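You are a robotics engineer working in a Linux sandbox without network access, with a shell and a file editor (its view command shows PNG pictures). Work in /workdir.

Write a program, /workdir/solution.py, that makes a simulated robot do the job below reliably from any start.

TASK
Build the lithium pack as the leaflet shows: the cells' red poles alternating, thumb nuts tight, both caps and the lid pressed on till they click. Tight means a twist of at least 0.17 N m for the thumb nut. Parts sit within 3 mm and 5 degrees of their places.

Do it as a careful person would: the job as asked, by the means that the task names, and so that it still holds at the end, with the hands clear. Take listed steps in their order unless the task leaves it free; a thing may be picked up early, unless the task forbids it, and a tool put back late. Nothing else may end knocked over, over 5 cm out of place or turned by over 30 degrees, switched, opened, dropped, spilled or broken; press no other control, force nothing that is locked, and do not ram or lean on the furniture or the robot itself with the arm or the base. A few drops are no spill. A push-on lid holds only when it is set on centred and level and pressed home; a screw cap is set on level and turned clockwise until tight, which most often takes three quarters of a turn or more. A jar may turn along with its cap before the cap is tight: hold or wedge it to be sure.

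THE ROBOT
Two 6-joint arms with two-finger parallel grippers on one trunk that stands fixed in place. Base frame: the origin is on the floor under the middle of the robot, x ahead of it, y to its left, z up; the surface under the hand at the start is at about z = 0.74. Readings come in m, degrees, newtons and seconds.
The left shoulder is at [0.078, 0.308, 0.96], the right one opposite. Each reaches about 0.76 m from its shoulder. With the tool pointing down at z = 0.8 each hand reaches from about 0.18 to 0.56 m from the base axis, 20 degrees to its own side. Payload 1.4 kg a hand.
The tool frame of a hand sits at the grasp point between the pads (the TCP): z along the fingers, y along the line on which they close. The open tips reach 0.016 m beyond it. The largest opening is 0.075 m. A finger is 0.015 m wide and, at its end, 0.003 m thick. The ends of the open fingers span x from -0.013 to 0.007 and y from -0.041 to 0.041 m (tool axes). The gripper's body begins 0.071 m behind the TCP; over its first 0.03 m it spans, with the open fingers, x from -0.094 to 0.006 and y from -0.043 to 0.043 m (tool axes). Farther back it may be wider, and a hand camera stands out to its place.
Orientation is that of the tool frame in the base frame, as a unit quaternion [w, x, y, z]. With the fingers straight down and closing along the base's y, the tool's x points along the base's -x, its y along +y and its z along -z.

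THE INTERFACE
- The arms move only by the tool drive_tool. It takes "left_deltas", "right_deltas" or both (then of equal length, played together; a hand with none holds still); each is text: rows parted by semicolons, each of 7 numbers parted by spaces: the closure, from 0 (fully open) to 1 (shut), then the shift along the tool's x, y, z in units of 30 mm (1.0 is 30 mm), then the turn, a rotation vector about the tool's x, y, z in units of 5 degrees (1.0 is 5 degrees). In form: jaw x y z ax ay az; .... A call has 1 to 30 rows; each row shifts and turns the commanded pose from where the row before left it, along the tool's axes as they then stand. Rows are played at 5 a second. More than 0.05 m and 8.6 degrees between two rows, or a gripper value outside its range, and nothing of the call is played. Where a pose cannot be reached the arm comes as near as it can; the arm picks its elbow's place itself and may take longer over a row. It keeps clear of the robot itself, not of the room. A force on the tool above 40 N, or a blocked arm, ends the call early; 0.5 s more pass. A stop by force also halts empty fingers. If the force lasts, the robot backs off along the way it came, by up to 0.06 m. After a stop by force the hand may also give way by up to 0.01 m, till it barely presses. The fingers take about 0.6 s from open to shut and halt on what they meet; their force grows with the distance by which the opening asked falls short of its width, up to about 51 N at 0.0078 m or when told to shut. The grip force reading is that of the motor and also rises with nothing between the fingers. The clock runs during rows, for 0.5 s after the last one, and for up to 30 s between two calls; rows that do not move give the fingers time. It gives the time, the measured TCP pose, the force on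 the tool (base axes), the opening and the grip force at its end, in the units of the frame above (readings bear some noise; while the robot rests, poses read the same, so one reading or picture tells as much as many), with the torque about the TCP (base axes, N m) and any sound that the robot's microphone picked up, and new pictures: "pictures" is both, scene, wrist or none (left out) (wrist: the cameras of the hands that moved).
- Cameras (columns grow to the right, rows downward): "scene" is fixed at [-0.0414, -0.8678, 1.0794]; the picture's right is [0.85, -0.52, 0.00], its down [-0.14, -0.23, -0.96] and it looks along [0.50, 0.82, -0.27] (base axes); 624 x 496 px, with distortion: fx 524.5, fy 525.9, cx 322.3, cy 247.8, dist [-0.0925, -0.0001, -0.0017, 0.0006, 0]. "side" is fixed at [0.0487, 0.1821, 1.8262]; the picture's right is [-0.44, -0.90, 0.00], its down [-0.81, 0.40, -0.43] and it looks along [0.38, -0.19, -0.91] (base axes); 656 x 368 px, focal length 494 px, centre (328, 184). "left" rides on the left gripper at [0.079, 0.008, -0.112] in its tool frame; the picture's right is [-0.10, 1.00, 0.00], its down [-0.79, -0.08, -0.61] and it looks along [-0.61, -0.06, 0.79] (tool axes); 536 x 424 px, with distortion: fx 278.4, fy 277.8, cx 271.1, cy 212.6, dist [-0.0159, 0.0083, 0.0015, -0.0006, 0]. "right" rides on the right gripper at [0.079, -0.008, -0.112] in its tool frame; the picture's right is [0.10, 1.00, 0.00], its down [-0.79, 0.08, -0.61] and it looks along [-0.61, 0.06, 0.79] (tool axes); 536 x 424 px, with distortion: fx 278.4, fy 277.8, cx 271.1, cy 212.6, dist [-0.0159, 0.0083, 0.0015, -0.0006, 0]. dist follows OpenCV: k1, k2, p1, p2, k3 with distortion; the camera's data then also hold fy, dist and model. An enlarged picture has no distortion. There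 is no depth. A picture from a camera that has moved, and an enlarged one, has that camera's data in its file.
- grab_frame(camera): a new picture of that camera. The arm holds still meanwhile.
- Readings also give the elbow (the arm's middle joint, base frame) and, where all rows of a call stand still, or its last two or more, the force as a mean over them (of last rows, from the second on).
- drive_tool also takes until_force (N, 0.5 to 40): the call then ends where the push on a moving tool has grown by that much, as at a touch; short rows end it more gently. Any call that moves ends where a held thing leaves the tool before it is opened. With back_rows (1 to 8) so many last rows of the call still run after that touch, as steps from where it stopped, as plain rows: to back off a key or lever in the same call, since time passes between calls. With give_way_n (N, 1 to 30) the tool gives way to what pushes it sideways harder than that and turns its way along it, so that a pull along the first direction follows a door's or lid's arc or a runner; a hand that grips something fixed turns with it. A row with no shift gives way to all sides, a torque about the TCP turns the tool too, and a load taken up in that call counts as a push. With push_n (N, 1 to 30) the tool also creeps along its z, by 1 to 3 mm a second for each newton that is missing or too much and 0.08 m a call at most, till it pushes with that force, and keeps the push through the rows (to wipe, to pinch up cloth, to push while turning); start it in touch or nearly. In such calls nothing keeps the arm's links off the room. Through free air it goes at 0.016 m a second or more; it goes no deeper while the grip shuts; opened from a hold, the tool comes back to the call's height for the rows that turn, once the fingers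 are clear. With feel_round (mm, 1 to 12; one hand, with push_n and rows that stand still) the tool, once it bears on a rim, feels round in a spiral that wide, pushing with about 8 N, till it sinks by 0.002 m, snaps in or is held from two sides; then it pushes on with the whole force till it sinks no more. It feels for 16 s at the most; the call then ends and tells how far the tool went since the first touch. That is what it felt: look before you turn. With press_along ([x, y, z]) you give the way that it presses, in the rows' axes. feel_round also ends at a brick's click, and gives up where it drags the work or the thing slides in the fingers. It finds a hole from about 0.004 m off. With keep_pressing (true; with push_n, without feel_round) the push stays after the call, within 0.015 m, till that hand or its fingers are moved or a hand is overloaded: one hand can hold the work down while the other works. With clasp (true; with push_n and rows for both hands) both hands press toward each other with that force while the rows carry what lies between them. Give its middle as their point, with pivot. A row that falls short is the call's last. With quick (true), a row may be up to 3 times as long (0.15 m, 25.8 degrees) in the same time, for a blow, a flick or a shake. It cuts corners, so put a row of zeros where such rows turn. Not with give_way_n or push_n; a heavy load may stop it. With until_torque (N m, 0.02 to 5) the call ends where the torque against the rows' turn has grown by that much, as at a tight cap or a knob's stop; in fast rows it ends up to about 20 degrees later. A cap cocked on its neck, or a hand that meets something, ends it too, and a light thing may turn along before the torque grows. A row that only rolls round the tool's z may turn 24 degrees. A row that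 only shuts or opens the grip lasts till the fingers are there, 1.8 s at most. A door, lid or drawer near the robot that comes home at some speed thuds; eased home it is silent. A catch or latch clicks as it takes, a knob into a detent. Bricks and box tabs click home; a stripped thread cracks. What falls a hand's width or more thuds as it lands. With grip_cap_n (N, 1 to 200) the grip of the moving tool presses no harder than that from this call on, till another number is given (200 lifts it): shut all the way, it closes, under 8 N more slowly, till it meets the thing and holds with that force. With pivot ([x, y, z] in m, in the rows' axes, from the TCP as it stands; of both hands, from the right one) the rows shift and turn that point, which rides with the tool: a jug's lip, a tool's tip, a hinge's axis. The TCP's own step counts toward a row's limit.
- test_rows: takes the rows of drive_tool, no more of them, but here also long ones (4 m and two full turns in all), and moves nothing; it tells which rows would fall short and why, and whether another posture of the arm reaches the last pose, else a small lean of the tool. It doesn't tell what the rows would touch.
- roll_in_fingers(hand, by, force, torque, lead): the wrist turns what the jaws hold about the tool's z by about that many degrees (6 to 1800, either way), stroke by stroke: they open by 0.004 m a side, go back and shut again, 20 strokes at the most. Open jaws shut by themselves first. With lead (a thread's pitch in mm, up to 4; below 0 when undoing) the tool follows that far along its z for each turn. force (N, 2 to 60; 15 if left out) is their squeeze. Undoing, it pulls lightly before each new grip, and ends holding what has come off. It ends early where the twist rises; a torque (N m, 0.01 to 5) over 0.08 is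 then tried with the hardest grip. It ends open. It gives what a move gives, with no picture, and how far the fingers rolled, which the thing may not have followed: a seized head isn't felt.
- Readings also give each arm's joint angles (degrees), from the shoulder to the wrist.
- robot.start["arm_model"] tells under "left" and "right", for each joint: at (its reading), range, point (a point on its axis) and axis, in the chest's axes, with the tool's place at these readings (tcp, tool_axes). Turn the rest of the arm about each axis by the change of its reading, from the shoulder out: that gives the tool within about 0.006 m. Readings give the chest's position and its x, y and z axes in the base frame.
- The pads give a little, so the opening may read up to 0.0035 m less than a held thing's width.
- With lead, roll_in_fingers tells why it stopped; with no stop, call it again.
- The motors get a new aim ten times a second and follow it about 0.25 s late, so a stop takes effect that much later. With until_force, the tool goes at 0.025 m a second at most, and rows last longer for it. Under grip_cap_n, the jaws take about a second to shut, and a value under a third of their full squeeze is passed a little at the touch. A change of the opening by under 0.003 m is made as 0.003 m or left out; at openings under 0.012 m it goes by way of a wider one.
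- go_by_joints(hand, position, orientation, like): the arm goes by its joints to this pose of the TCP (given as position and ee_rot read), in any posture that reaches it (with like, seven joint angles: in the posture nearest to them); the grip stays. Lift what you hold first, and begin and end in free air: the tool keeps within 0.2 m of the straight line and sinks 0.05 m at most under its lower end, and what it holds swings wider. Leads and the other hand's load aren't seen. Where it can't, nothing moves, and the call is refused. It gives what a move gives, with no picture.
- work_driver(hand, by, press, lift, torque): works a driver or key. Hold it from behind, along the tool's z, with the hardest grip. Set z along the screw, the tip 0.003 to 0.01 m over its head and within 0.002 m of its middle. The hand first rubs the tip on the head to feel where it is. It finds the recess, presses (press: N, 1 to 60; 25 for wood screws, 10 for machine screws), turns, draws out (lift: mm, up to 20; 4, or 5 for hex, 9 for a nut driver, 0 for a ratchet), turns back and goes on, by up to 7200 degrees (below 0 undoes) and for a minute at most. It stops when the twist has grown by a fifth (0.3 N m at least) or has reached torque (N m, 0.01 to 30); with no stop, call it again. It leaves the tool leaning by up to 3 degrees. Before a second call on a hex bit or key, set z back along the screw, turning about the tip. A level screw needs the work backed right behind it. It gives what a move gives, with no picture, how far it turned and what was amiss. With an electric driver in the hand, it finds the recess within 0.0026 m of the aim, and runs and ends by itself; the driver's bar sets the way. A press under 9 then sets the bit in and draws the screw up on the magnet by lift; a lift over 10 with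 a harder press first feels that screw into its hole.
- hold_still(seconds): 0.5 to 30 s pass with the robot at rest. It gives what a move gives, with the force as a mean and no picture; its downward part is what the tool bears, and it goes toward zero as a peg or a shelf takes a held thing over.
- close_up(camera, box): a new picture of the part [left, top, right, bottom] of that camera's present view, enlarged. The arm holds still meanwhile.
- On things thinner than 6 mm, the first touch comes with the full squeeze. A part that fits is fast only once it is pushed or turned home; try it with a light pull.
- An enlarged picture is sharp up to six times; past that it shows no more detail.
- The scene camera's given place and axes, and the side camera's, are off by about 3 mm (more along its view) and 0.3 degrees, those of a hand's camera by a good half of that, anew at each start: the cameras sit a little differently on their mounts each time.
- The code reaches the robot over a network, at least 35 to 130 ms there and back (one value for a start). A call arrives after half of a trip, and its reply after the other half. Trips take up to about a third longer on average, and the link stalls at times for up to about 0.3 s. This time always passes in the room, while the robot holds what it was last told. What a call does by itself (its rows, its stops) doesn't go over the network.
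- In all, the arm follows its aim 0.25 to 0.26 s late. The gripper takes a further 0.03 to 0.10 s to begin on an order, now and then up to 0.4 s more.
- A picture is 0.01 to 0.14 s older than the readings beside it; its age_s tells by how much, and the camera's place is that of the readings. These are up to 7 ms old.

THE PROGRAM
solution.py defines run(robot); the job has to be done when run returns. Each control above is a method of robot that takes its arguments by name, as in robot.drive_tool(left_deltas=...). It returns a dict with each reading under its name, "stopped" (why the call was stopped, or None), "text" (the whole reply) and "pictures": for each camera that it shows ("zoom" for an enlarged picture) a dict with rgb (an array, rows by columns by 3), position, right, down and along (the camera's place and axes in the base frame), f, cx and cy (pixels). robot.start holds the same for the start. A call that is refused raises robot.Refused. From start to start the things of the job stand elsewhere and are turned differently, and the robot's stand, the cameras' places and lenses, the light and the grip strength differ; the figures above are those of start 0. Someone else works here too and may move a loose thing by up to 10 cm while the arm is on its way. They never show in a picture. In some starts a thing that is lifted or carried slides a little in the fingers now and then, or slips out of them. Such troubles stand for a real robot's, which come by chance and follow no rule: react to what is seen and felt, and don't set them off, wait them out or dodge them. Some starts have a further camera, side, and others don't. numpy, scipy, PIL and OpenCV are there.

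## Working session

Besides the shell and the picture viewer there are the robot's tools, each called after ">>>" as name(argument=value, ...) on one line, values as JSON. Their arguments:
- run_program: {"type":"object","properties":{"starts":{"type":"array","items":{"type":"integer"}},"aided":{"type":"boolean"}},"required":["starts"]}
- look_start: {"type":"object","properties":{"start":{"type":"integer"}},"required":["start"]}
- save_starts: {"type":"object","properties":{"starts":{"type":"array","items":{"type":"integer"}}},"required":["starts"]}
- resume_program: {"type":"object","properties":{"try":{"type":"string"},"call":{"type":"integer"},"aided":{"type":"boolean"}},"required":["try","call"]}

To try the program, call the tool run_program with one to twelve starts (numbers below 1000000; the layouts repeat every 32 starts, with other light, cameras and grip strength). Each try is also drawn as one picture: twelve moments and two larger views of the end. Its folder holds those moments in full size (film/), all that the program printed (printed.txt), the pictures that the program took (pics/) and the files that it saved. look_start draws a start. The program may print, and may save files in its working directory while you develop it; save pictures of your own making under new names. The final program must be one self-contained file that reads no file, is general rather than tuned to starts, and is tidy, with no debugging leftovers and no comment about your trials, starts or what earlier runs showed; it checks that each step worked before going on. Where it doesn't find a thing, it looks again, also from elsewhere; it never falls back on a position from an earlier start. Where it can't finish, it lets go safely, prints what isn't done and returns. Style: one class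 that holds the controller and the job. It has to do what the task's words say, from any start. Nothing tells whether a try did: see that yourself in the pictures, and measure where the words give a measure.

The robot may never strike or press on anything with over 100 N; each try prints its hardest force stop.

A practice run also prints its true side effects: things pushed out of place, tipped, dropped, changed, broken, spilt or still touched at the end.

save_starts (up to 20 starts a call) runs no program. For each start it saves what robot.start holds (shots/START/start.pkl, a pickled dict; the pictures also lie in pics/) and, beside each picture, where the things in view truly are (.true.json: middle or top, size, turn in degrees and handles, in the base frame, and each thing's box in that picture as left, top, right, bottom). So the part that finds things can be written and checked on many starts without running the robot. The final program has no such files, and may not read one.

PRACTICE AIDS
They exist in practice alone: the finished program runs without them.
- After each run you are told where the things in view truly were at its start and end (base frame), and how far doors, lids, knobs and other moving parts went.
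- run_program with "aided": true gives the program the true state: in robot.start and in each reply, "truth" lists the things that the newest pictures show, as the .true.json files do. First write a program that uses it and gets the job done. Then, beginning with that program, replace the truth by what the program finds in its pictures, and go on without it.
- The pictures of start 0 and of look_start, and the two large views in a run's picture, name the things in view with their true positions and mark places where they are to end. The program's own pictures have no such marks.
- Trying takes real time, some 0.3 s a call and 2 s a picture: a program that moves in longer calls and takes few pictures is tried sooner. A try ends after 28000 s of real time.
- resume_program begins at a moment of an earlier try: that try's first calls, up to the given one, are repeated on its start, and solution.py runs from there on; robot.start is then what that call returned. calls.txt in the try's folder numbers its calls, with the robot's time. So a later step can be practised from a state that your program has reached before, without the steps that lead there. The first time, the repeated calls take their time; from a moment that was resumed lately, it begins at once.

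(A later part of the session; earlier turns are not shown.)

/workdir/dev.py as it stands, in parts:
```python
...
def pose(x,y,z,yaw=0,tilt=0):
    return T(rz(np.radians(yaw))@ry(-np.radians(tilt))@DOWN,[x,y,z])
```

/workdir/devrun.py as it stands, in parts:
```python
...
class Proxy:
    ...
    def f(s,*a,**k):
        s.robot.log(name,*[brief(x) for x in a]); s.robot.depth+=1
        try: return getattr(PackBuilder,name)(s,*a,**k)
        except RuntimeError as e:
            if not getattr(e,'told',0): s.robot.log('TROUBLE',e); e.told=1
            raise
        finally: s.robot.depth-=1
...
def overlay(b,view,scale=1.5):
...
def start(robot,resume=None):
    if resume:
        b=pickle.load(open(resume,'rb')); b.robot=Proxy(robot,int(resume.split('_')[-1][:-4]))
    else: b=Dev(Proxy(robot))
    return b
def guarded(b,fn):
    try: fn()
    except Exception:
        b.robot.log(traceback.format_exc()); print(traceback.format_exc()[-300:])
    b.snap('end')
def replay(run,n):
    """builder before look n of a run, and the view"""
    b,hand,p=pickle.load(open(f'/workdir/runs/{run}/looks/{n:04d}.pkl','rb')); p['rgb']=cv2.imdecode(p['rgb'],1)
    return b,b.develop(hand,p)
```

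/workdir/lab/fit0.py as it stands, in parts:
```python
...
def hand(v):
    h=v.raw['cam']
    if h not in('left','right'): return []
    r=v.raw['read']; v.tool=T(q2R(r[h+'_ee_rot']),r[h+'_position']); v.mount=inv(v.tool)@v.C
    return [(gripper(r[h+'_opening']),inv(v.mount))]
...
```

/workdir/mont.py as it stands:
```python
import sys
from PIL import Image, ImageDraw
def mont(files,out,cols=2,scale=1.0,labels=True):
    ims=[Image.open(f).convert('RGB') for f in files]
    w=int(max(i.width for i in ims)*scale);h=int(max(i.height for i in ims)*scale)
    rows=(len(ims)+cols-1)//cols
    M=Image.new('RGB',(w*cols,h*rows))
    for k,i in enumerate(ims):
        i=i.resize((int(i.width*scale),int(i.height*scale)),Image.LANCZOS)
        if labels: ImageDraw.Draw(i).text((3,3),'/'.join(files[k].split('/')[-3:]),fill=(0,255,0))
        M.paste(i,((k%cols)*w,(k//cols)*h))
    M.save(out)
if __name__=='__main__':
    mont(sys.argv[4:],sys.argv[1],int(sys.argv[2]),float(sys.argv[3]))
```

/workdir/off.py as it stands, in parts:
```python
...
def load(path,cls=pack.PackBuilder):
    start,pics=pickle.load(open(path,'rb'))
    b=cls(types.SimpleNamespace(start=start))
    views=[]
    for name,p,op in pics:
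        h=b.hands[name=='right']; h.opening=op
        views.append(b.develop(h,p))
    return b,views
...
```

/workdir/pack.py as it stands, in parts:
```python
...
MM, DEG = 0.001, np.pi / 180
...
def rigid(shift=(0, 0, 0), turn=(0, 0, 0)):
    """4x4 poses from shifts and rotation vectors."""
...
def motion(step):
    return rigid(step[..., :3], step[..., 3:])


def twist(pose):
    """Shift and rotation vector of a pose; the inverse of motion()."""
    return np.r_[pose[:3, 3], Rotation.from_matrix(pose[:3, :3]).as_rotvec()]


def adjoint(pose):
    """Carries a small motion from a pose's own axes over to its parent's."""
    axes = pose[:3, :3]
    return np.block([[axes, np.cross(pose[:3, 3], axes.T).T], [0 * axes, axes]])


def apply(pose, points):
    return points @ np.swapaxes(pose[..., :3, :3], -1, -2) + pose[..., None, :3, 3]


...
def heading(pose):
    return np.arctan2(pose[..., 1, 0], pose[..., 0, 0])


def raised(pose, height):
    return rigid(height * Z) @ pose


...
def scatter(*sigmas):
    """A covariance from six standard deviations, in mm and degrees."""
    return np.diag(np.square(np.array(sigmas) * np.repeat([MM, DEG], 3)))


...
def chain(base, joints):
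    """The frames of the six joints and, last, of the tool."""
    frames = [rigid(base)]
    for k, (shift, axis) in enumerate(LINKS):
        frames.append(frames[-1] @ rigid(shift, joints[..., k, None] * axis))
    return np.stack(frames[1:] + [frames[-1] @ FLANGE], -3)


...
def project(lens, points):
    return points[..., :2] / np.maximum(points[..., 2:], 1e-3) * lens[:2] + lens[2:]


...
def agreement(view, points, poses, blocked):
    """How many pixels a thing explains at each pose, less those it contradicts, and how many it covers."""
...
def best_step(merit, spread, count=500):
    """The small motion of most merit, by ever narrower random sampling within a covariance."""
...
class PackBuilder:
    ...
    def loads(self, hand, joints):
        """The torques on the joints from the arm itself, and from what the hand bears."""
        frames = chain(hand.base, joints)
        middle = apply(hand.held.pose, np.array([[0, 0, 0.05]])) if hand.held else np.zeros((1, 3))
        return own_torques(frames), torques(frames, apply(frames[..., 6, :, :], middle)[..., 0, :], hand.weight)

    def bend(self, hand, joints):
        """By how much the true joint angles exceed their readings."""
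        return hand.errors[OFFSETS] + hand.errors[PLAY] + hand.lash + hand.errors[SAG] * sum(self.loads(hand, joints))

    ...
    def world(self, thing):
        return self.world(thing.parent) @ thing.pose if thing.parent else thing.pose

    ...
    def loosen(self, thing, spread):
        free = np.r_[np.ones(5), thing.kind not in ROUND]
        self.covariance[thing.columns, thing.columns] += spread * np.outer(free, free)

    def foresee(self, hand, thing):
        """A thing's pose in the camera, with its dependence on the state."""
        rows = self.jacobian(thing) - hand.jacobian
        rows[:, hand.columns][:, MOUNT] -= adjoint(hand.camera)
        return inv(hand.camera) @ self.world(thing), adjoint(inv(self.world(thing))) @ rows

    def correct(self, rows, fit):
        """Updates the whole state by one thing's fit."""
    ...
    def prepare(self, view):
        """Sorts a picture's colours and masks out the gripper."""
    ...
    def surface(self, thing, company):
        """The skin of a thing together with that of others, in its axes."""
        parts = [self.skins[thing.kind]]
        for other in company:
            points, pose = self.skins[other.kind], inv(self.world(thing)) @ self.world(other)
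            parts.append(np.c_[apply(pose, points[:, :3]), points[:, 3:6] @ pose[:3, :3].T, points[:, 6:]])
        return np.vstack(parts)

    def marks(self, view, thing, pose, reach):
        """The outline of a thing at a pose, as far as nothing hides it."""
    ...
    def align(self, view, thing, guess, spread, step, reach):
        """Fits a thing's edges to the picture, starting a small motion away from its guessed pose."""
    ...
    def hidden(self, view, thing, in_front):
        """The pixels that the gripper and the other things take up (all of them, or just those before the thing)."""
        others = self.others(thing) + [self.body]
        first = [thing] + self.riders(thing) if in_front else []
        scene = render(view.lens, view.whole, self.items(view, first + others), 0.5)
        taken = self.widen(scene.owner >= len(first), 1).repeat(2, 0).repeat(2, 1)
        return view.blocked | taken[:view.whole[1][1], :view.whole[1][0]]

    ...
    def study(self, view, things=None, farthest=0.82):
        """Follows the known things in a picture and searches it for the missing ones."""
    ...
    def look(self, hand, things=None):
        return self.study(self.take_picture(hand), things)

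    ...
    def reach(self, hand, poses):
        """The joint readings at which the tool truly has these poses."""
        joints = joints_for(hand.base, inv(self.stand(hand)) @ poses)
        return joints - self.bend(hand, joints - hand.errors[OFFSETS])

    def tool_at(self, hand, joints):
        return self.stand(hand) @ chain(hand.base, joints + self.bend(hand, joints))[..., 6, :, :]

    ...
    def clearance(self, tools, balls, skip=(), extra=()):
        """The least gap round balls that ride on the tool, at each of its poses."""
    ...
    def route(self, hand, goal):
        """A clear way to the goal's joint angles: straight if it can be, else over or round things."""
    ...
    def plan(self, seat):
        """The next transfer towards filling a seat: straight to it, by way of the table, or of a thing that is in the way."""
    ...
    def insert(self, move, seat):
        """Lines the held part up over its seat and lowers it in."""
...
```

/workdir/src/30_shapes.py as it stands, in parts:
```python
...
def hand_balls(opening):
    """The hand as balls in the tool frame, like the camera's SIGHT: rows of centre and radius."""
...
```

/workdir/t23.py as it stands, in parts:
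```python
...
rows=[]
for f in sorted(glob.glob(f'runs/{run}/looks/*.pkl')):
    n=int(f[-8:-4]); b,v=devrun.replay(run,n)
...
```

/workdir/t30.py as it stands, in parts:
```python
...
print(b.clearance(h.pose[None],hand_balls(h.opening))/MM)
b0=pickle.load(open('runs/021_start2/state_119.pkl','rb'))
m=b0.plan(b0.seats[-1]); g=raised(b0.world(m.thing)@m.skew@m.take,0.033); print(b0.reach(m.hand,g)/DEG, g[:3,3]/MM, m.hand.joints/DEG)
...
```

>>> run_program(starts=[2,5,6])

```text
start 2: the program ran to its end; ended at 110 s after 52 calls; force stops 0; side effects: none; picture: runs/022_start2/film.png
truly, at the start (base frame, m): cell case middle [0.459, 0.048, 0.774], turned -89.0 degrees; lithium cell middle [0.325, 0.456, 0.798], turned -109.0 degrees; lithium cell middle [0.405, 0.311, 0.798], turned -118.0 degrees; lithium cell middle [0.32, 0.29, 0.798], turned -168.0 degrees; lithium cell middle [0.303, 0.156, 0.798], turned -16.0 degrees; air spacer middle [0.542, 0.364, 0.779], turned -100.0 degrees; air spacer middle [0.532, 0.31, 0.779], turned -100.0 degrees; air spacer middle [0.523, 0.256, 0.779], turned -100.0 degrees; bus bar middle [0.405, -0.21, 0.747], turned 25.0 degrees; bus bar middle [0.307, -0.228, 0.747], turned 3.0 degrees; bus bar middle [0.297, -0.401, 0.747], turned 33.0 degrees; thumb nut middle [0.607, 0.076, 0.752], turned 154.0 degrees; thumb nut middle [0.417, -0.276, 0.752], turned -150.0 degrees; thumb nut middle [0.557, 0.13, 0.752], turned -137.0 degrees; thumb nut middle [0.441, -0.117, 0.752], turned -164.0 degrees; thumb nut middle [0.373, -0.098, 0.752], turned 178.0 degrees
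truly, at the end (base frame, m): cell case middle [0.459, 0.048, 0.774], turned -89.0 degrees; lithium cell middle [0.325, 0.456, 0.798], turned -109.0 degrees; lithium cell middle [0.405, 0.311, 0.798], turned -118.0 degrees; lithium cell middle [0.32, 0.29, 0.798], turned -168.0 degrees; lithium cell middle [0.303, 0.156, 0.798], turned -16.0 degrees; air spacer middle [0.542, 0.364, 0.779], turned -100.0 degrees; air spacer middle [0.532, 0.31, 0.779], turned -100.0 degrees; air spacer middle [0.523, 0.256, 0.779], turned -100.0 degrees; bus bar middle [0.405, -0.21, 0.747], turned 25.0 degrees; bus bar middle [0.307, -0.228, 0.747], turned 3.0 degrees; bus bar middle [0.297, -0.401, 0.747], turned 33.0 degrees; thumb nut middle [0.607, 0.076, 0.752], turned 154.0 degrees; thumb nut middle [0.417, -0.276, 0.752], turned -150.0 degrees; thumb nut middle [0.557, 0.13, 0.752], turned -137.0 degrees; thumb nut middle [0.441, -0.117, 0.752], turned -164.0 degrees; thumb nut middle [0.373, -0.098, 0.752], turned 178.0 degrees

start 5: the program ran to its end; ended at 112 s after 52 calls; force stops 0; side effects: none; picture: runs/022_start5/film.png
truly, at the start (base frame, m): cell case middle [0.55, -0.065, 0.774], turned 81.0 degrees; lithium cell middle [0.368, 0.01, 0.798], turned -133.0 degrees; lithium cell middle [0.376, 0.119, 0.798], turned 175.0 degrees; lithium cell middle [0.553, 0.365, 0.798], turned 60.0 degrees; lithium cell middle [0.483, 0.255, 0.798], turned 30.0 degrees; air spacer middle [0.698, 0.24, 0.779], turned -106.0 degrees; air spacer middle [0.684, 0.187, 0.779], turned -106.0 degrees; air spacer middle [0.669, 0.134, 0.779], turned -106.0 degrees; bus bar middle [0.357, -0.219, 0.747], turned -133.0 degrees; bus bar middle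 [0.352, -0.107, 0.747], turned 140.0 degrees; bus bar middle [0.362, -0.519, 0.747], turned 42.0 degrees; thumb nut middle [0.485, -0.379, 0.752], turned 116.0 degrees; thumb nut middle [0.438, -0.068, 0.752], turned -70.0 degrees; thumb nut middle [0.407, -0.311, 0.752], turned 123.0 degrees; thumb nut middle [0.622, -0.207, 0.752], turned 54.0 degrees; thumb nut middle [0.338, -0.341, 0.752], turned -139.0 degrees
truly, at the end (base frame, m): cell case middle [0.55, -0.065, 0.774], turned 81.0 degrees; lithium cell middle [0.368, 0.01, 0.798], turned -133.0 degrees; lithium cell middle [0.376, 0.119, 0.798], turned 175.0 degrees; lithium cell middle [0.553, 0.365, 0.798], turned 60.0 degrees; lithium cell middle [0.483, 0.255, 0.798], turned 30.0 degrees; air spacer middle [0.698, 0.24, 0.779], turned -106.0 degrees; air spacer middle [0.684, 0.187, 0.779], turned -106.0 degrees; air spacer middle [0.669, 0.134, 0.779], turned -106.0 degrees; bus bar middle [0.357, -0.219, 0.747], turned -133.0 degrees; bus bar middle [0.352, -0.107, 0.747], turned 140.0 degrees; bus bar middle [0.362, -0.519, 0.747], turned 42.0 degrees; thumb nut middle [0.485, -0.379, 0.752], turned 116.0 degrees; thumb nut middle [0.438, -0.068, 0.752], turned -70.0 degrees; thumb nut middle [0.407, -0.311, 0.752], turned 123.0 degrees; thumb nut middle [0.622, -0.207, 0.752], turned 54.0 degrees; thumb nut middle [0.338, -0.341, 0.752], turned -139.0 degrees

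start 6: the program ran to its end; ended at 107 s after 52 calls; force stops 0; side effects: none; picture: runs/022_start6/film.png
truly, at the start (base frame, m): cell case middle [0.389, 0.156, 0.774], turned 178.0 degrees; lithium cell middle [0.529, 0.55, 0.798], turned -70.0 degrees; lithium cell middle [0.359, 0.263, 0.798], turned -75.0 degrees; lithium cell middle [0.424, 0.556, 0.798], turned -70.0 degrees; lithium cell middle [0.379, 0.394, 0.798], turned 105.0 degrees; air spacer middle [0.598, 0.387, 0.779], turned -111.0 degrees; air spacer middle [0.579, 0.336, 0.779], turned -111.0 degrees; air spacer middle [0.56, 0.284, 0.779], turned -111.0 degrees; bus bar middle [0.651, -0.027, 0.747], turned -100.0 degrees; bus bar middle [0.438, 0.013, 0.747], turned -112.0 degrees; bus bar middle [0.338, -0.321, 0.747], turned 93.0 degrees; thumb nut middle [0.542, 0.077, 0.752], turned 153.0 degrees; thumb nut middle [0.572, -0.297, 0.752], turned 121.0 degrees; thumb nut middle [0.533, -0.005, 0.752], turned -163.0 degrees; thumb nut middle [0.329, -0.004, 0.752], turned -15.0 degrees; thumb nut middle [0.353, -0.244, 0.752], turned -6.0 degrees
truly, at the end (base frame, m): cell case middle [0.389, 0.156, 0.774], turned 178.0 degrees; lithium cell middle [0.529, 0.55, 0.798], turned -70.0 degrees; lithium cell middle [0.359, 0.263, 0.798], turned -75.0 degrees; lithium cell middle [0.424, 0.556, 0.798], turned -70.0 degrees; lithium cell middle [0.379, 0.394, 0.798], turned 105.0 degrees; air spacer middle [0.598, 0.387, 0.779], turned -111.0 degrees; air spacer middle [0.579, 0.336, 0.779], turned -111.0 degrees; air spacer middle [0.56, 0.284, 0.779], turned -111.0 degrees; bus bar middle [0.651, -0.027, 0.747], turned -100.0 degrees; bus bar middle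 [0.438, 0.013, 0.747], turned -112.0 degrees; bus bar middle [0.338, -0.321, 0.747], turned 93.0 degrees; thumb nut middle [0.542, 0.077, 0.752], turned 153.0 degrees; thumb nut middle [0.572, -0.297, 0.752], turned 121.0 degrees; thumb nut middle [0.533, -0.005, 0.752], turned -163.0 degrees; thumb nut middle [0.329, -0.004, 0.752], turned -15.0 degrees; thumb nut middle [0.353, -0.244, 0.752], turned -6.0 degrees
```

```bash
cd /workdir && for k in 2 5 6; do grep RES runs/022_start$k/log.txt | sed 's/  */ /g' | cut -d' ' -f5- | cut -c1-60 > tmp/r$k.txt; done; paste tmp/r2.txt <(cut -d' ' -f4,5 tmp/r5.txt) <(cut -d' ' -f4,5 tmp/r6.txt); grep -B1 -A1 " 122 .*drive_tool" runs/021_start2/log.txt | cut -c1-600
```

```text
left 0.045 -42 ['14', '7'] [ 501.7 669.1 1019.4]	['14', '2']	['11', '5']
left 0.045 -50 ['14', '10'] [ 521.4 685.5 1002.7]	['14', '8']	['12', '11']
left 0.045 -57 ['14', '13'] [535.1 698.1 986.3]	['3', '7']	['14', '10']
left 0.045 -64 ['7', '13'] [550.4 713.6 977.4]	['9', '3']	['12', '12']
left 0.02 -42 ['4', '5'] [ 500. 671.4 1009.5]	['2', '2']	['3', '5']
left 0.02 -50 ['6', '8'] [ 518.5 686.7 1005.4]	['11', '3']	['8', '7']
left 0.02 -57 ['3', '8'] [534.8 698.7 990.6]	['6', '8']	['14', '6']
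left 0.02 -64 ['8', '13'] [546.6 708.1 958.9]	['4', '10']	['3', '13']
left 0.008 -42 ['3', '4'] [ 499.9 669.6 1012.2]	['3', '8']	['3', '7']
left 0.008 -50 ['6', '4'] [ 519.8 686.2 1004.9]	['5', '9']	['2', '3']
left 0.008 -57 ['8', '3'] [536. 699.1 989.9]	['9', '11']	['13', '8']
left 0.008 -64 ['9', '9'] [548.4 709.6 971.2]	['12', '4']	['4', '5']
right 0.045 -42 ['14', '10'] [ 502.5 -667.6 1016.9]	['12', '7']	['13', '4']
right 0.045 -50 ['14', '5'] [ 521. -685.9 1001.6]	['1', '8']	['14', '7']
right 0.045 -57 ['14', '13'] [ 536.4 -700.1 992.7]	['3', '5']	['14', '8']
right 0.045 -64 ['11', '14'] [ 551.3 -713.4 980.2]	['11', '8']	['8', '13']
right 0.02 -42 ['12', '5'] [ 500.4 -671.1 1002.9]	['2', '5']	['9', '6']
right 0.02 -50 ['10', '6'] [ 518.2 -685.9 1004.5]	['5', '6']	['10', '5']
right 0.02 -57 ['14', '12'] [ 536.9 -700.3 993.5]	['4', '11']	['6', '12']
right 0.02 -64 ['12', '13'] [ 549.4 -710. 981.9]	['10', '11']	['12', '10']
right 0.008 -42 ['10', '3'] [ 501.1 -670.6 1016.5]	['3', '2']	['3', '3']
right 0.008 -50 ['10', '11'] [ 519.5 -685.6 1006.1]	['2', '6']	['13', '5']
right 0.008 -57 ['10', '9'] [ 534.7 -699.3 993.2]	['9', '7']	['14', '4']
right 0.008 -64 ['11', '13'] [ 545.6 -707.4 955.9]	['12', '1']	['11', '4']
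 121  154.6      travel right 
 122  158.7        ! drive_tool {} stopped in row 18 (right hand): the force on the tool passed its limit at 40 N (the readings are from after the stop); the commanded pose is now the measured one ['stops so far: 1, the hardest at 40 N', 'stopped in row 18 (right hand): the force on the tool passed its limit at 40 N (the readings are from after the stop); the commanded pose is now the measured one'] []
 122  158.7        TROUBLE stopped in row 18 (right hand): the force on the tool passed its limit at 40 N (the readings are from after the stop); the commanded pose is now the measured one
```

```bash
cd /workdir && ls runs/021_start2/pics | head -40 | tr '\n' ' '; ls runs/021_start2/film | tr '\n' ' '; python3 mont.py tmp/m.png 3 0.9 $(ls runs/021_start2/pics/*right.png | head -7 | tail -6)
```

```text
000_left.json 000_left.png 000_right.json 000_right.png 000_scene.json 000_scene.png 000_side.json 000_side.png 005_left.json 005_left.png 007_left.json 007_left.png 010_left.json 010_left.png 012_left.json 012_left.png 015_left.json 015_left.png 017_left.json 017_left.png 021_right.json 021_right.png 023_right.json 023_right.png 025_right.json 025_right.png 028_right.json 028_right.png 030_right.json 030_right.png 033_right.json 033_right.png 038_left.json 038_left.png 040_left.json 040_left.png 043_left.json 043_left.png 049_left.json 049_left.png 00_0s.png 01_13s.png 02_28s.png 03_43s.png 04_64s.png 05_75s.png 06_91s.png 07_102s.png 08_114s.png 09_128s.png 10_146s.png 11_159s.png 
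```

View /workdir/tmp/m.png

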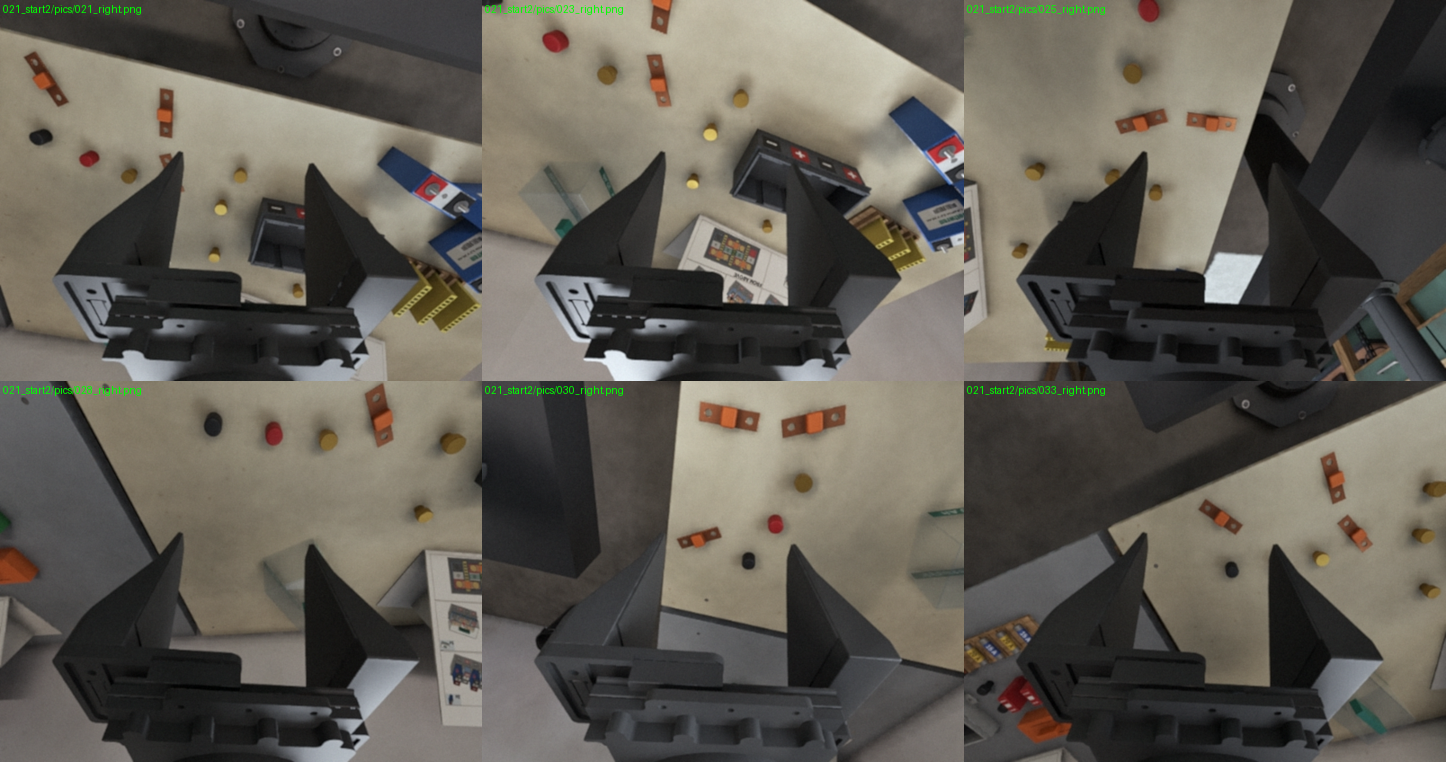

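```bash
cd /workdir
cat > solution.py <<'E'
import sys; sys.path.insert(0,'/workdir')
import devrun, numpy as np
from pack import *
def run(robot):
    b=devrun.start(robot,'/workdir/runs/021_start2/state_122.pkl'); L=b.robot.log
    def job():
        h=b.hands[1]; lid=b.things[6]
        L(robot.start['text'])
        L(lid.pose[:3,3]/MM,heading(lid.pose)/DEG,h.pose[:3,3]/MM)
        b.look(h)
        L(lid.pose[:3,3]/MM,heading(lid.pose)/DEG,h.pose[:3,3]/MM)
        b.look(h)
        L(lid.pose[:3,3]/MM,heading(lid.pose)/DEG,h.pose[:3,3]/MM)
        robot.grab_frame(camera='scene')
    devrun.guarded(b,job)
E
```

```text
(no output)
```

>>> resume_program(try="021_start2", call=122)

```text
start 2: the program ran to its end; ended at 159 s after 3 calls; force stops 1, the hardest at 40 N; side effects: none; picture: runs/023_start2/film.png
truly, at the start (base frame, m): cell case middle [0.459, 0.048, 0.774], turned -89.0 degrees; lithium cell middle [0.325, 0.456, 0.798], turned -109.0 degrees; lithium cell middle [0.405, 0.311, 0.798], turned -118.0 degrees; lithium cell middle [0.32, 0.29, 0.798], turned -168.0 degrees; lithium cell middle [0.303, 0.156, 0.798], turned -16.0 degrees; air spacer middle [0.542, 0.364, 0.779], turned -100.0 degrees; air spacer middle [0.532, 0.31, 0.779], turned -100.0 degrees; air spacer middle [0.523, 0.256, 0.779], turned -100.0 degrees; bus bar middle [0.405, -0.21, 0.747], turned 25.0 degrees; bus bar middle [0.307, -0.228, 0.747], turned 3.0 degrees; bus bar middle [0.297, -0.401, 0.747], turned 33.0 degrees; thumb nut middle [0.607, 0.076, 0.752], turned 154.0 degrees; thumb nut middle [0.417, -0.276, 0.752], turned -150.0 degrees; thumb nut middle [0.557, 0.13, 0.752], turned -137.0 degrees; thumb nut middle [0.441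, -0.117, 0.752], turned -164.0 degrees; thumb nut middle [0.373, -0.098, 0.752], turned 178.0 degrees
truly, at the end (base frame, m): cell case middle [0.398, 0.043, 0.774], turned -107.0 degrees; lithium cell middle [0.325, 0.456, 0.798], turned -109.0 degrees; lithium cell middle [0.405, 0.311, 0.798], turned -118.0 degrees; lithium cell middle [0.32, 0.29, 0.798], turned -168.0 degrees; lithium cell middle [0.303, 0.156, 0.798], turned -16.0 degrees; air spacer middle [0.542, 0.364, 0.779], turned -100.0 degrees; air spacer middle [0.532, 0.31, 0.779], turned -100.0 degrees; air spacer middle [0.523, 0.256, 0.779], turned -100.0 degrees; bus bar middle [0.405, -0.21, 0.747], turned 25.0 degrees; bus bar middle [0.307, -0.228, 0.747], turned 3.0 degrees; bus bar middle [0.297, -0.401, 0.747], turned 33.0 degrees; thumb nut middle [0.607, 0.076, 0.752], turned 154.0 degrees; thumb nut middle [0.417, -0.276, 0.752], turned -150.0 degrees; thumb nut middle [0.557, 0.13, 0.752], turned -137.0 degrees; thumb nut middle [0.441, -0.117, 0.752], turned -164.0 degrees; thumb nut middle [0.373, -0.098, 0.752], turned 178.0 degrees
```

```bash
cd /workdir && grep -v "^left\|^chest" runs/023_start2/log.txt | cut -c1-250; python3 mont.py tmp/m.png 2 0.9 runs/023_start2/ov/0123.jpg $(ls runs/023_start2/pics/*scene.png | tail -1)
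```

```text
 122  158.7  time: 158.7
right_position: [0.6882, -0.3265, 0.9094]
right_ee_rot: [0.371, -0.187, 0.909, 0.042]
right_force: [1.7, -0.1, -0.6]
right_moment: [0.03, 0.03, 0.02]
right_opening: 0.0281
right_gripper_force: 0.0
right_joint angles: [-5.1, 60.5, 0.0, 37.4, 40.6, 74.2, -22.4]
right_elbow: [0.3089, -0.3221, 1.0901]
right joints allow a turn about the tool's z of: [140.0, -90.0]
stops so far: 1, the hardest at 40 N
stopped in row 18 (right hand): the force on the tool passed its limit at 40 N (the readings are from after the stop); the commanded pose is now the measured one
 122  158.7  [ 705.9 -285.5  740.3] -155.3726057388907 [ 684.9 -326.3  888. ]
 123  158.7  look right cpu 0.1 seen lid6 | missed [] 
 123  158.7  [ 705.8 -286.3  740.2] -155.38975164800843 [ 680.  -323.8  877.6]
 124  158.7  look right cpu 0.1 seen lid6 | missed [] 
 124  158.7  [ 705.7 -286.2  740.2] -155.39206541491563 [ 677.9 -323.7  873.2]
 124  158.7  SNAP end
```

View /workdir/tmp/m.png

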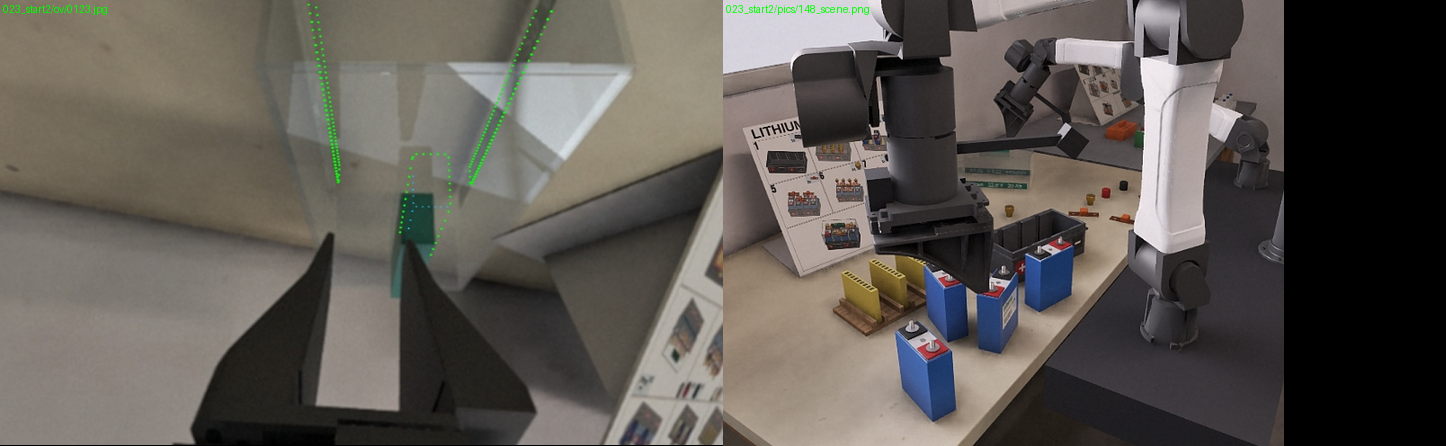

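```bash
cd /workdir && ls runs/021_start2/looks | tr '\n' ' '; cat > t31.py <<'E'
from devrun import *
b=pickle.load(open('runs/021_start2/state_28.pkl','rb'))
print(b.things[6].pose[:3,3]/MM, heading(b.things[6].pose)/DEG)
b1=pickle.load(open('runs/021_start2/state_119.pkl','rb'))
print(b1.things[6].pose[:3,3]/MM, heading(b1.things[6].pose)/DEG)
import glob
ims=[]
for n in sorted(int(f[-8:-4]) for f in glob.glob('runs/021_start2/looks/*.pkl'))[6:12]:
    _,v=replay('021_start2',n); v.hand=b.hands[1]; b.prepare(v)
    t=b.things[6]; pose=inv(v.hand.camera)@t.pose
    img=cv2.resize(v.raw,None,fx=3,fy=3,interpolation=cv2.INTER_CUBIC)
    m=b.marks(v,t,pose,1)
    if m is None: continue
    px=(project(v.lens,apply(pose,m.points))+.5)*3-.5
    for x,y in px: cv2.circle(img,(int(x),int(y)),1,(255,0,255),-1)
    c=np.clip(px.mean(0).astype(int),200,[1408,1072]); ims.append(img[c[1]-200:c[1]+200,c[0]-200:c[0]+200])
cv2.imwrite('tmp/m.png',np.hstack(ims)[...,::-1])
E
python3 t31.py
```

```text
0004.pkl 0006.pkl 0008.pkl 0010.pkl 0012.pkl 0014.pkl 0017.pkl 0019.pkl 0021.pkl 0023.pkl 0025.pkl 0027.pkl 0031.pkl 0033.pkl 0035.pkl 0040.pkl 0043.pkl 0045.pkl 0048.pkl 0053.pkl 0056.pkl 0059.pkl 0061.pkl 0066.pkl 0071.pkl 0074.pkl 0076.pkl 0078.pkl 0083.pkl 0086.pkl 0088.pkl 0090.pkl 0095.pkl 0098.pkl 0100.pkl 0102.pkl 0107.pkl 0110.pkl 0112.pkl 0114.pkl 0119.pkl [ 707.7 -286.   740. ] -156.1830898313361
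[ 705.9 -285.5  740.3] -155.3726057388907
```

View /workdir/tmp/m.png

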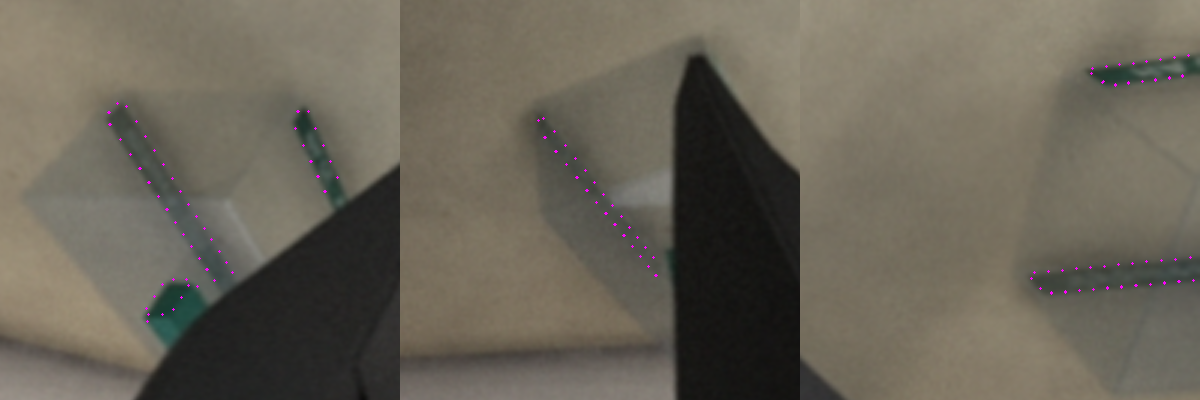

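```bash
cd /workdir && cat > t32.py <<'E'
from devrun import *
b,v=replay('023_start2',123)
h=b.hands[1]; lid=b.things[6]
b.prepare(v)
guess,rows=b.foresee(h,lid); print('sd rel',np.sqrt(np.diag(rows@b.covariance@rows.T))/U)
r=adjoint(inv(rigid(h.pose[:3,3])))@h.jacobian; print('sd tool',np.sqrt(np.diag(r@b.covariance@r.T))/U)
print('err',h.errors.reshape(5,6)/np.array([[DEG]*6]*3+[U,U])*np.array([1,1,10,1,1])[:,None]); print('torques',b.loads(h,h.joints)[0], 'bend',b.bend(h,h.joints)/DEG)
b.loosen(lid,scatter(30,30,0,0,0,10))
z0=h.pose[:3,3].copy()
guess,rows=b.foresee(h,lid); wide=3*rows@b.covariance@rows.T+scatter(0,0,10,1,1,0)
hid=b.hidden(v,lid,True); pts=b.surface(lid,[])
step=best_step(lambda s:agreement(v,pts,guess@motion(s),hid)[0],wide,3000); print(step/U)
fit=b.align(v,lid,guess,wide,step,9); print(fit.quality,fit.count,twist(inv(guess)@fit.pose)/U)
b.correct(rows,fit); print(lid.pose[:3,3]/MM,heading(lid.pose)/DEG,(h.pose[:3,3]-z0)/MM)
v.seen.append(lid); cv2.imwrite('tmp/m.png',overlay(b,v)[...,::-1])
E
python3 t32.py
```

```text
sd rel [1.  1.3 1.7 0.2 0.2 0.3]
sd tool [1.6 1.7 1.7 0.2 0.2 0.2]
err [[-0.   0.6  0.   5.1 -0.5 -3.1]
 [-0.   0.   0.   0.   0.   0. ]
 [ 0.   0.8  0.9  7.3 10.8  0. ]
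 [21.4 -0.6 -4.  -0.1 -1.3 -0. ]
 [-1.4  0.8 -2.5  0.1 -0.2 -0. ]]
torques [ 0.  11.2  5.5  1.2 -0.1  0. ] bend [-0.1  1.5  0.5  5.9 -0.7 -3.1]
[153.9 -13.5   2.6  -0.8   0.6 -16.8]Traceback (most recent call last):
  File "/workdir/t32.py", line 13, in <module>
    fit=b.align(v,lid,guess,wide,step,9); print(fit.quality,fit.count,twist(inv(guess)@fit.pose)/U)
                                                ^^^^^^^^^^^
AttributeError: 'NoneType' object has no attribute 'quality'
```

View /workdir/tmp/m.png

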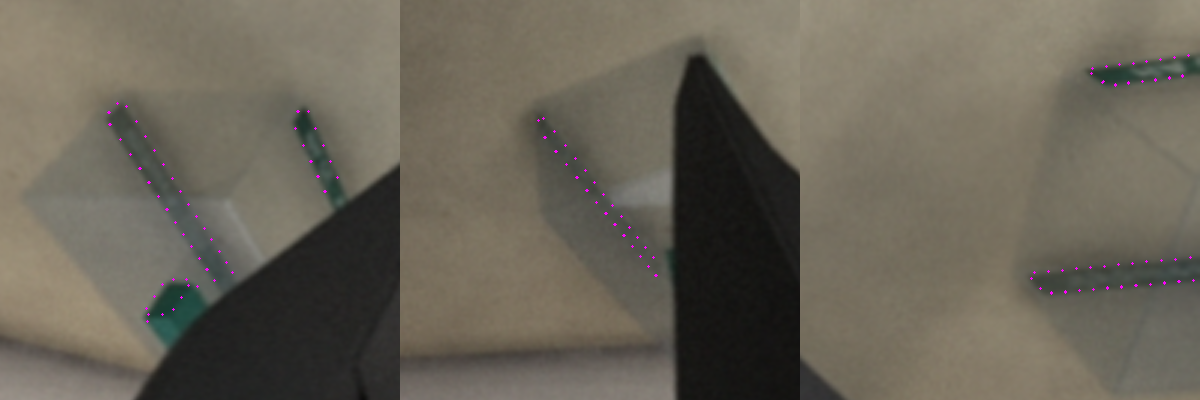

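```bash
cd /workdir && cat > t32.py <<'E'
from devrun import *
b,v=replay('023_start2',123)
h=b.hands[1]; lid=b.things[6]
b.prepare(v)
ims=[overlay(b,v,1.2)[:400]]
z0=h.pose[:3,3].copy()
guess,rows=b.foresee(h,lid)
hid=b.hidden(v,lid,True); pts=b.surface(lid,[])
print(agreement(v,pts,guess,hid))
hp=pts[pts[:,2]>0.05]
for name,p in (('handle',hp),('all',pts)):
  step=best_step(lambda s:agreement(v,p,guess@motion(s),hid)[0],scatter(20,10,0,0,0,5),3000); print(name,step/U,agreement(v,pts,guess@motion(step),hid))
  l0=lid.pose; lid.pose=l0@motion(step); ims.append(overlay(b,v,1.2)[:400]); lid.pose=l0
cv2.imwrite('tmp/m.png',np.hstack([i[:,100:550] for i in ims])[...,::-1])
E
python3 t32.py
```

```text
(np.float64(-68.24542834084917), np.float64(3415.833773696921), np.float64(5312.226907471512))
handle [ 2.5  3.6  0.   0.   0.  11.9] (np.float64(128.2660509474153), np.float64(3686.4418854871005), np.float64(5246.479901355223))
all [-17.7   5.8   0.    0.    0.   -3.2] (np.float64(334.16653335497926), np.float64(2673.621703029315), np.float64(3996.9939328716246))
```

View /workdir/tmp/m.png

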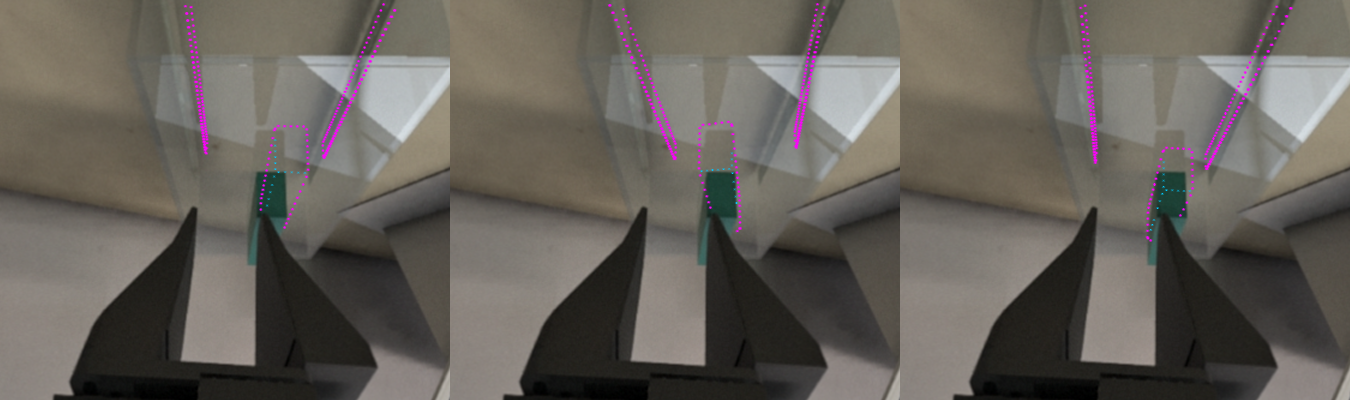

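```bash
cd /workdir && cat > t33.py <<'E'
from devrun import *
import glob
for run in sys.argv[1:]:
  last=None
  for f in sorted(glob.glob(f'runs/{run}/looks/*.pkl')):
    n=int(f[-8:-4]); b,v=replay(run,n); h=v.hand
    if h.white is None: continue
    if last is None or norm(h.joints-last)>0.3:
        b.prepare(v); p=h.pose.copy(); r=adjoint(inv(rigid(h.pose[:3,3])))@h.jacobian; sd=np.sqrt(np.diag(r@b.covariance@r.T))/U
        rd=chain(h.base,h.joints)[6]
        b.study(v)
        print(run,n,h.name,'J',h.joints[1:5]/DEG,'true-read',(h.pose-rd)[:3,3]/MM,'corr',(h.pose-p)[:3,3]/MM,twist(inv(p)@h.pose)[3:]/DEG,'sd',sd[2].round(1),len(v.seen),h.held and h.held.kind)
    last=h.joints
E
python3 t33.py 021_start0 021_start1 021_start2 021_start3 014_start4 | sed 's/  */ /g'
```

```text
021_start0 31 left J [ 62.1 -34.8 -24.9 -1.1] true-read [-0.4 -8. -2.3] corr [ 0.6 -0.1 0.6] [-0. -0. 0.] sd 1.1 5 None
021_start0 44 left J [ 42.7 2.9 -42.6 -1.1] true-read [ 0.8 -9.3 -1.6] corr [ 0.3 1.4 -0.6] [ 0.1 0.2 -0.1] sd 0.7 4 bar
021_start0 53 right J [ 50.3 -25.8 -24.9 -1.3] true-read [-4. -7.2 -4. ] corr [-0.8 0.5 0.5] [-0. -0.1 -0.1] sd 1.0 5 None
021_start0 63 right J [ 22.4 21.8 -45. -2.2] true-read [ -4.5 -10.2 -2.9] corr [ 0.1 -0.6 -0.4] [-0. 0.1 0.1] sd 0.6 4 None
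021_start0 67 left J [ 55.5 -35. -18.6 -1.5] true-read [ -0.2 -12.1 -2.6] corr [-0.7 -0.2 -0.4] [ 0.1 -0. 0. ] sd 0.8 5 None
021_start0 82 right J [ 53.1 -30.5 -23. -1.7] true-read [-3.4 -8.4 -3.8] corr [-0.6 -0.1 -0. ] [-0.1 0. 0. ] sd 0.8 4 None
021_start0 125 right J [ 19.7 6.4 -26.1 -1.6] true-read [ 5.6 -3.3 -0.8] corr [-0.3 -0. -0.4] [ 0.1 0. -0.1] sd 0.7 6 None
021_start0 129 left J [ 57.2 -38.1 -17.1 -1.1] true-read [ -0.2 -11.9 -2.7] corr [-0.9 -0.2 0. ] [ 0.1 -0. 0.1] sd 0.8 4 None
021_start0 145 right J [ 51.4 -27.9 -23.6 -1.4] true-read [-3.4 -8.7 -3.7] corr [-0.2 -0.2 0.1] [-0. 0. 0.] sd 0.8 3 None
021_start1 31 right J [ 12.9 22.2 -38.7 30.4] true-read [-4.4 1.3 -3.9] corr [0.1 0.7 0.6] [ 0. -0. 0.] sd 0.7 12 None
021_start1 41 right J [ 42.9 -47.3 -11.9 -25.4] true-read [ 7.2 -17.6 -12.5] corr [-0.8 0.6 0.7] [-0.2 0. -0.2] sd 1.1 10 lid
021_start1 47 right J [ 38.5 -25.3 -30.5 -26.2] true-read [ 9. -19.7 -12.4] corr [0.1 0. 0.8] [-0.1 -0.1 -0.1] sd 0.9 11 lid
021_start2 31 left J [ 46.5 -18.6 -31.1 -0.4] true-read [-0.6 5.2 -1.5] corr [ 0.6 -0.2 0.5] [-0. -0.1 0. ] sd 0.9 5 None
021_start2 40 left J [ 37.3 -3.1 -38.4 -0. ] true-read [-0.1 5.6 -1.2] corr [ 0.4 0.1 -0.1] [-0.1 -0. -0.1] sd 0.7 6 None
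021_start2 98 left J [ 62.8 -49.1 -17.2 -1.1] true-read [ 2.5 9.6 -3. ] corr [-1.1 0.1 0.4] [-0. 0.1 0.1] sd 0.8 9 None
021_start2 110 left J [ 41.2 -8.6 -35.3 -0.6] true-read [-1.1 3.8 -0.6] corr [-0.4 0.1 0.3] [-0. 0.1 -0.1] sd 0.7 7 None
021_start3 31 right J [ 40. 7.1 -44.7 1.5] true-read [ 1.5 3.6 -1.4] corr [1.3 0.3 0.2] [ 0.1 -0.1 -0.1] sd 0.8 3 None
021_start3 42 right J [ 34.6 17.4 -49.1 1.1] true-read [ 2.1 3.8 -0.3] corr [ 0.9 -0.5 -0.1] [ 0.1 -0.1 0.2] sd 0.6 5 bar
021_start3 50 right J [ 55.9 -36.9 -29. -7.7] true-read [-2.2 3.9 1.8] corr [0.7 0.9 1.9] [-0.3 -0.2 -0.1] sd 1.0 6 None
021_start3 60 right J [ 23.4 20.3 -50.9 -10.7] true-read [-1.9 3.5 1. ] corr [-0.1 0.2 -0.3] [-0.1 0. -0.1] sd 0.7 6 None
021_start3 63 right J [ 49.3 -31. -45.2 -8.4] true-read [-3.1 -1.4 6.6] corr [ 0.7 -0.9 1.3] [ 0. -0.2 0.1] sd 1.1 2 None
021_start3 74 right J [ 24.9 -15.3 -30.3 20.2] true-read [-0.9 5.4 1.9] corr [0.2 0.1 0.5] [ 0. -0.1 -0. ] sd 0.8 5 lid
021_start3 78 right J [ 25.4 -1. -45.8 20.3] true-read [-1.4 5.1 1.3] corr [-0.2 0. -0.3] [-0. 0. -0.1] sd 0.8 5 lid
014_start4 31 left J [ 51.2 -27.6 -30.7 -1.9] true-read [-2.4 3.8 0.7] corr [ 0.3 -0.4 1.5] [ 0. -0.1 -0. ] sd 1.1 5 None
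014_start4 41 left J [ 21.7 11.3 -39.5 3.4] true-read [-5. -7. 0.2] corr [-0.1 -0.9 -0.3] [0.1 0. 0.1] sd 0.7 9 spacer
014_start4 60 left J [ 48.2 -22.9 -32.5 -0.4] true-read [-1.7 1.2 0.5] corr [ 0.1 0.5 -0.1] [-0. -0. -0.1] sd 0.8 3 None
014_start4 71 left J [ 19.5 14.8 -40.5 1.8] true-read [-3.5 -4.8 0.5] corr [0.2 0.6 0.1] [-0.1 -0. -0.1] sd 0.6 9 spacer
014_start4 82 left J [ 46.7 -19.8 -34. 0.8] true-read [-1.8 -0.1 0. ] corr [ 0.2 0.6 -0.5] [-0. -0. -0.] sd 0.8 2 None
014_start4 91 left J [ 18.1 16.2 -41. 0.7] true-read [-2.7 -4.1 0.6] corr [ 0.2 -0.4 -0.1] [ 0. -0. 0.1] sd 0.6 10 spacer
014_start4 105 left J [ 3.3 36.9 -47.1 -1.7] true-read [-1.5 0.6 1.3] corr [0.1 0.6 0. ] [-0.1 -0. -0. ] sd 0.6 9 None
014_start4 115 left J [ 20.5 -5.7 -21.5 3.5] true-read [-5.4 -6.7 -0.2] corr [-0.2 0.3 0.6] [-0. -0. -0.] sd 0.7 15 cell
014_start4 133 left J [-20.6 56.4 -35.4 -8.9] true-read [-1.1 -0.7 0.6] corr [-0.1 0.2 -0.1] [0. 0.1 0. ] sd 0.5 2 None
014_start4 143 left J [ 14.1 3.7 -25.3 1.3] true-read [-3.4 -4.9 0. ] corr [ 0.2 -0.2 0.1] [ 0.1 -0.1 0. ] sd 0.6 11 cell
014_start4 163 left J [ 44.3 -22.6 -28.9 -1.6] true-read [-2.6 5.6 0.7] corr [-0.6 1.6 -0. ] [-0.2 -0. -0.2] sd 0.8 2 None
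014_start4 173 left J [ 16.9 -0.4 -23.8 2.4] true-read [-4.8 -5.8 0.4] corr [-0.4 0.1 0.8] [-0. -0. 0.] sd 0.6 15 cell
014_start4 188 left J [ 7. 33.1 -41.4 -7.7] true-read [-3.2 8.1 1.2] corr [-0. 0.2 0.1] [-0.1 0.1 0. ] sd 0.6 7 None
014_start4 205 left J [ 14. 3.2 -24.4 -0.2] true-read [-3.1 -3.8 -0.1] corr [-0.3 -0.7 -0.3] [0.1 0.1 0.2] sd 0.6 11 cell
014_start4 227 right J [ 34.2 17.1 -52.1 0.7] true-read [-0.8 -2.8 -0.5] corr [1.1 0.3 0. ] [0.1 0. 0.1] sd 0.8 7 None
014_start4 237 right J [ 42. -23.2 -19.6 0.7] true-read [ 0.7 -5.1 -3. ] corr [-0.2 -0.6 0.1] [-0. -0. 0.1] sd 0.9 12 bar
014_start4 264 left J [ 66.7 -44.2 -20.2 0.2] true-read [-8.9 -8.2 -3.4] corr [-0.8 0.5 -0.7] [-0.2 0.1 -0.1] sd 0.9 2 None
```

```bash
cd /workdir && ls runs/023_start2/film runs/018_start4/film | tr '\n' ' '; cat > t34.py <<'E'
from devrun import *
b=pickle.load(open('runs/021_start2/state_119.pkl','rb'))
m=b.plan(b.seats[-1]); h=m.hand; g=raised(b.world(m.thing)@m.skew@m.take,0.033)
p=b.route(h,b.reach(h,g)); h.opening=0.028
T=b.tool_at(h,p); balls=hand_balls(0.028)
print(b.clearance(T,balls)[-14:]/MM)
pts=apply(T[-1],balls[:,:3]); print(np.c_[pts/MM,balls[:,3]/MM][-10:])
print(chain(h.base,p[-1])[:,:3,3]/MM)
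E
python3 t34.py
```

```text
runs/018_start4/film: 00_437s.png 01_460s.png 02_460s.png 03_490s.png 04_516s.png 05_544s.png 06_544s.png 07_574s.png 08_605s.png 09_637s.png 10_637s.png 11_659s.png  runs/023_start2/film: 00_0s.png 01_13s.png 02_28s.png 03_58s.png 04_70s.png 05_81s.png 06_91s.png 07_102s.png 08_114s.png 09_138s.png 10_155s.png 11_159s.png [186.9 165.9 145.2 125.2 106.5  88.7  74.2  65.6  59.8  40.1  25.2  18.1  14.6  14.7]
[[ 656.5 -296.1  945.    16. ]
 [ 647.6 -276.7  945.    16. ]
 [ 665.5 -303.7  995.    36. ]
 [ 645.  -313.  1021.8   36. ]
 [ 624.5 -322.4 1048.5   36. ]
 [ 622.1 -323.6  967.9    8. ]
 [ 608.2 -330.   955.     8. ]
 [ 594.3 -336.4  942.1    8. ]
 [ 580.4 -342.8  929.2    8. ]
 [ 568.3 -348.3  914.    22. ]]
[[  60.  -299.8  960. ]
 [  80.  -300.4  960. ]
 [ 317.9 -308.1 1074.1]
 [ 568.6 -316.2 1101.1]
 [ 619.8 -317.9 1047.7]
 [ 619.8 -317.9 1047.7]
 [ 705.2 -288.1  901.4]]
```

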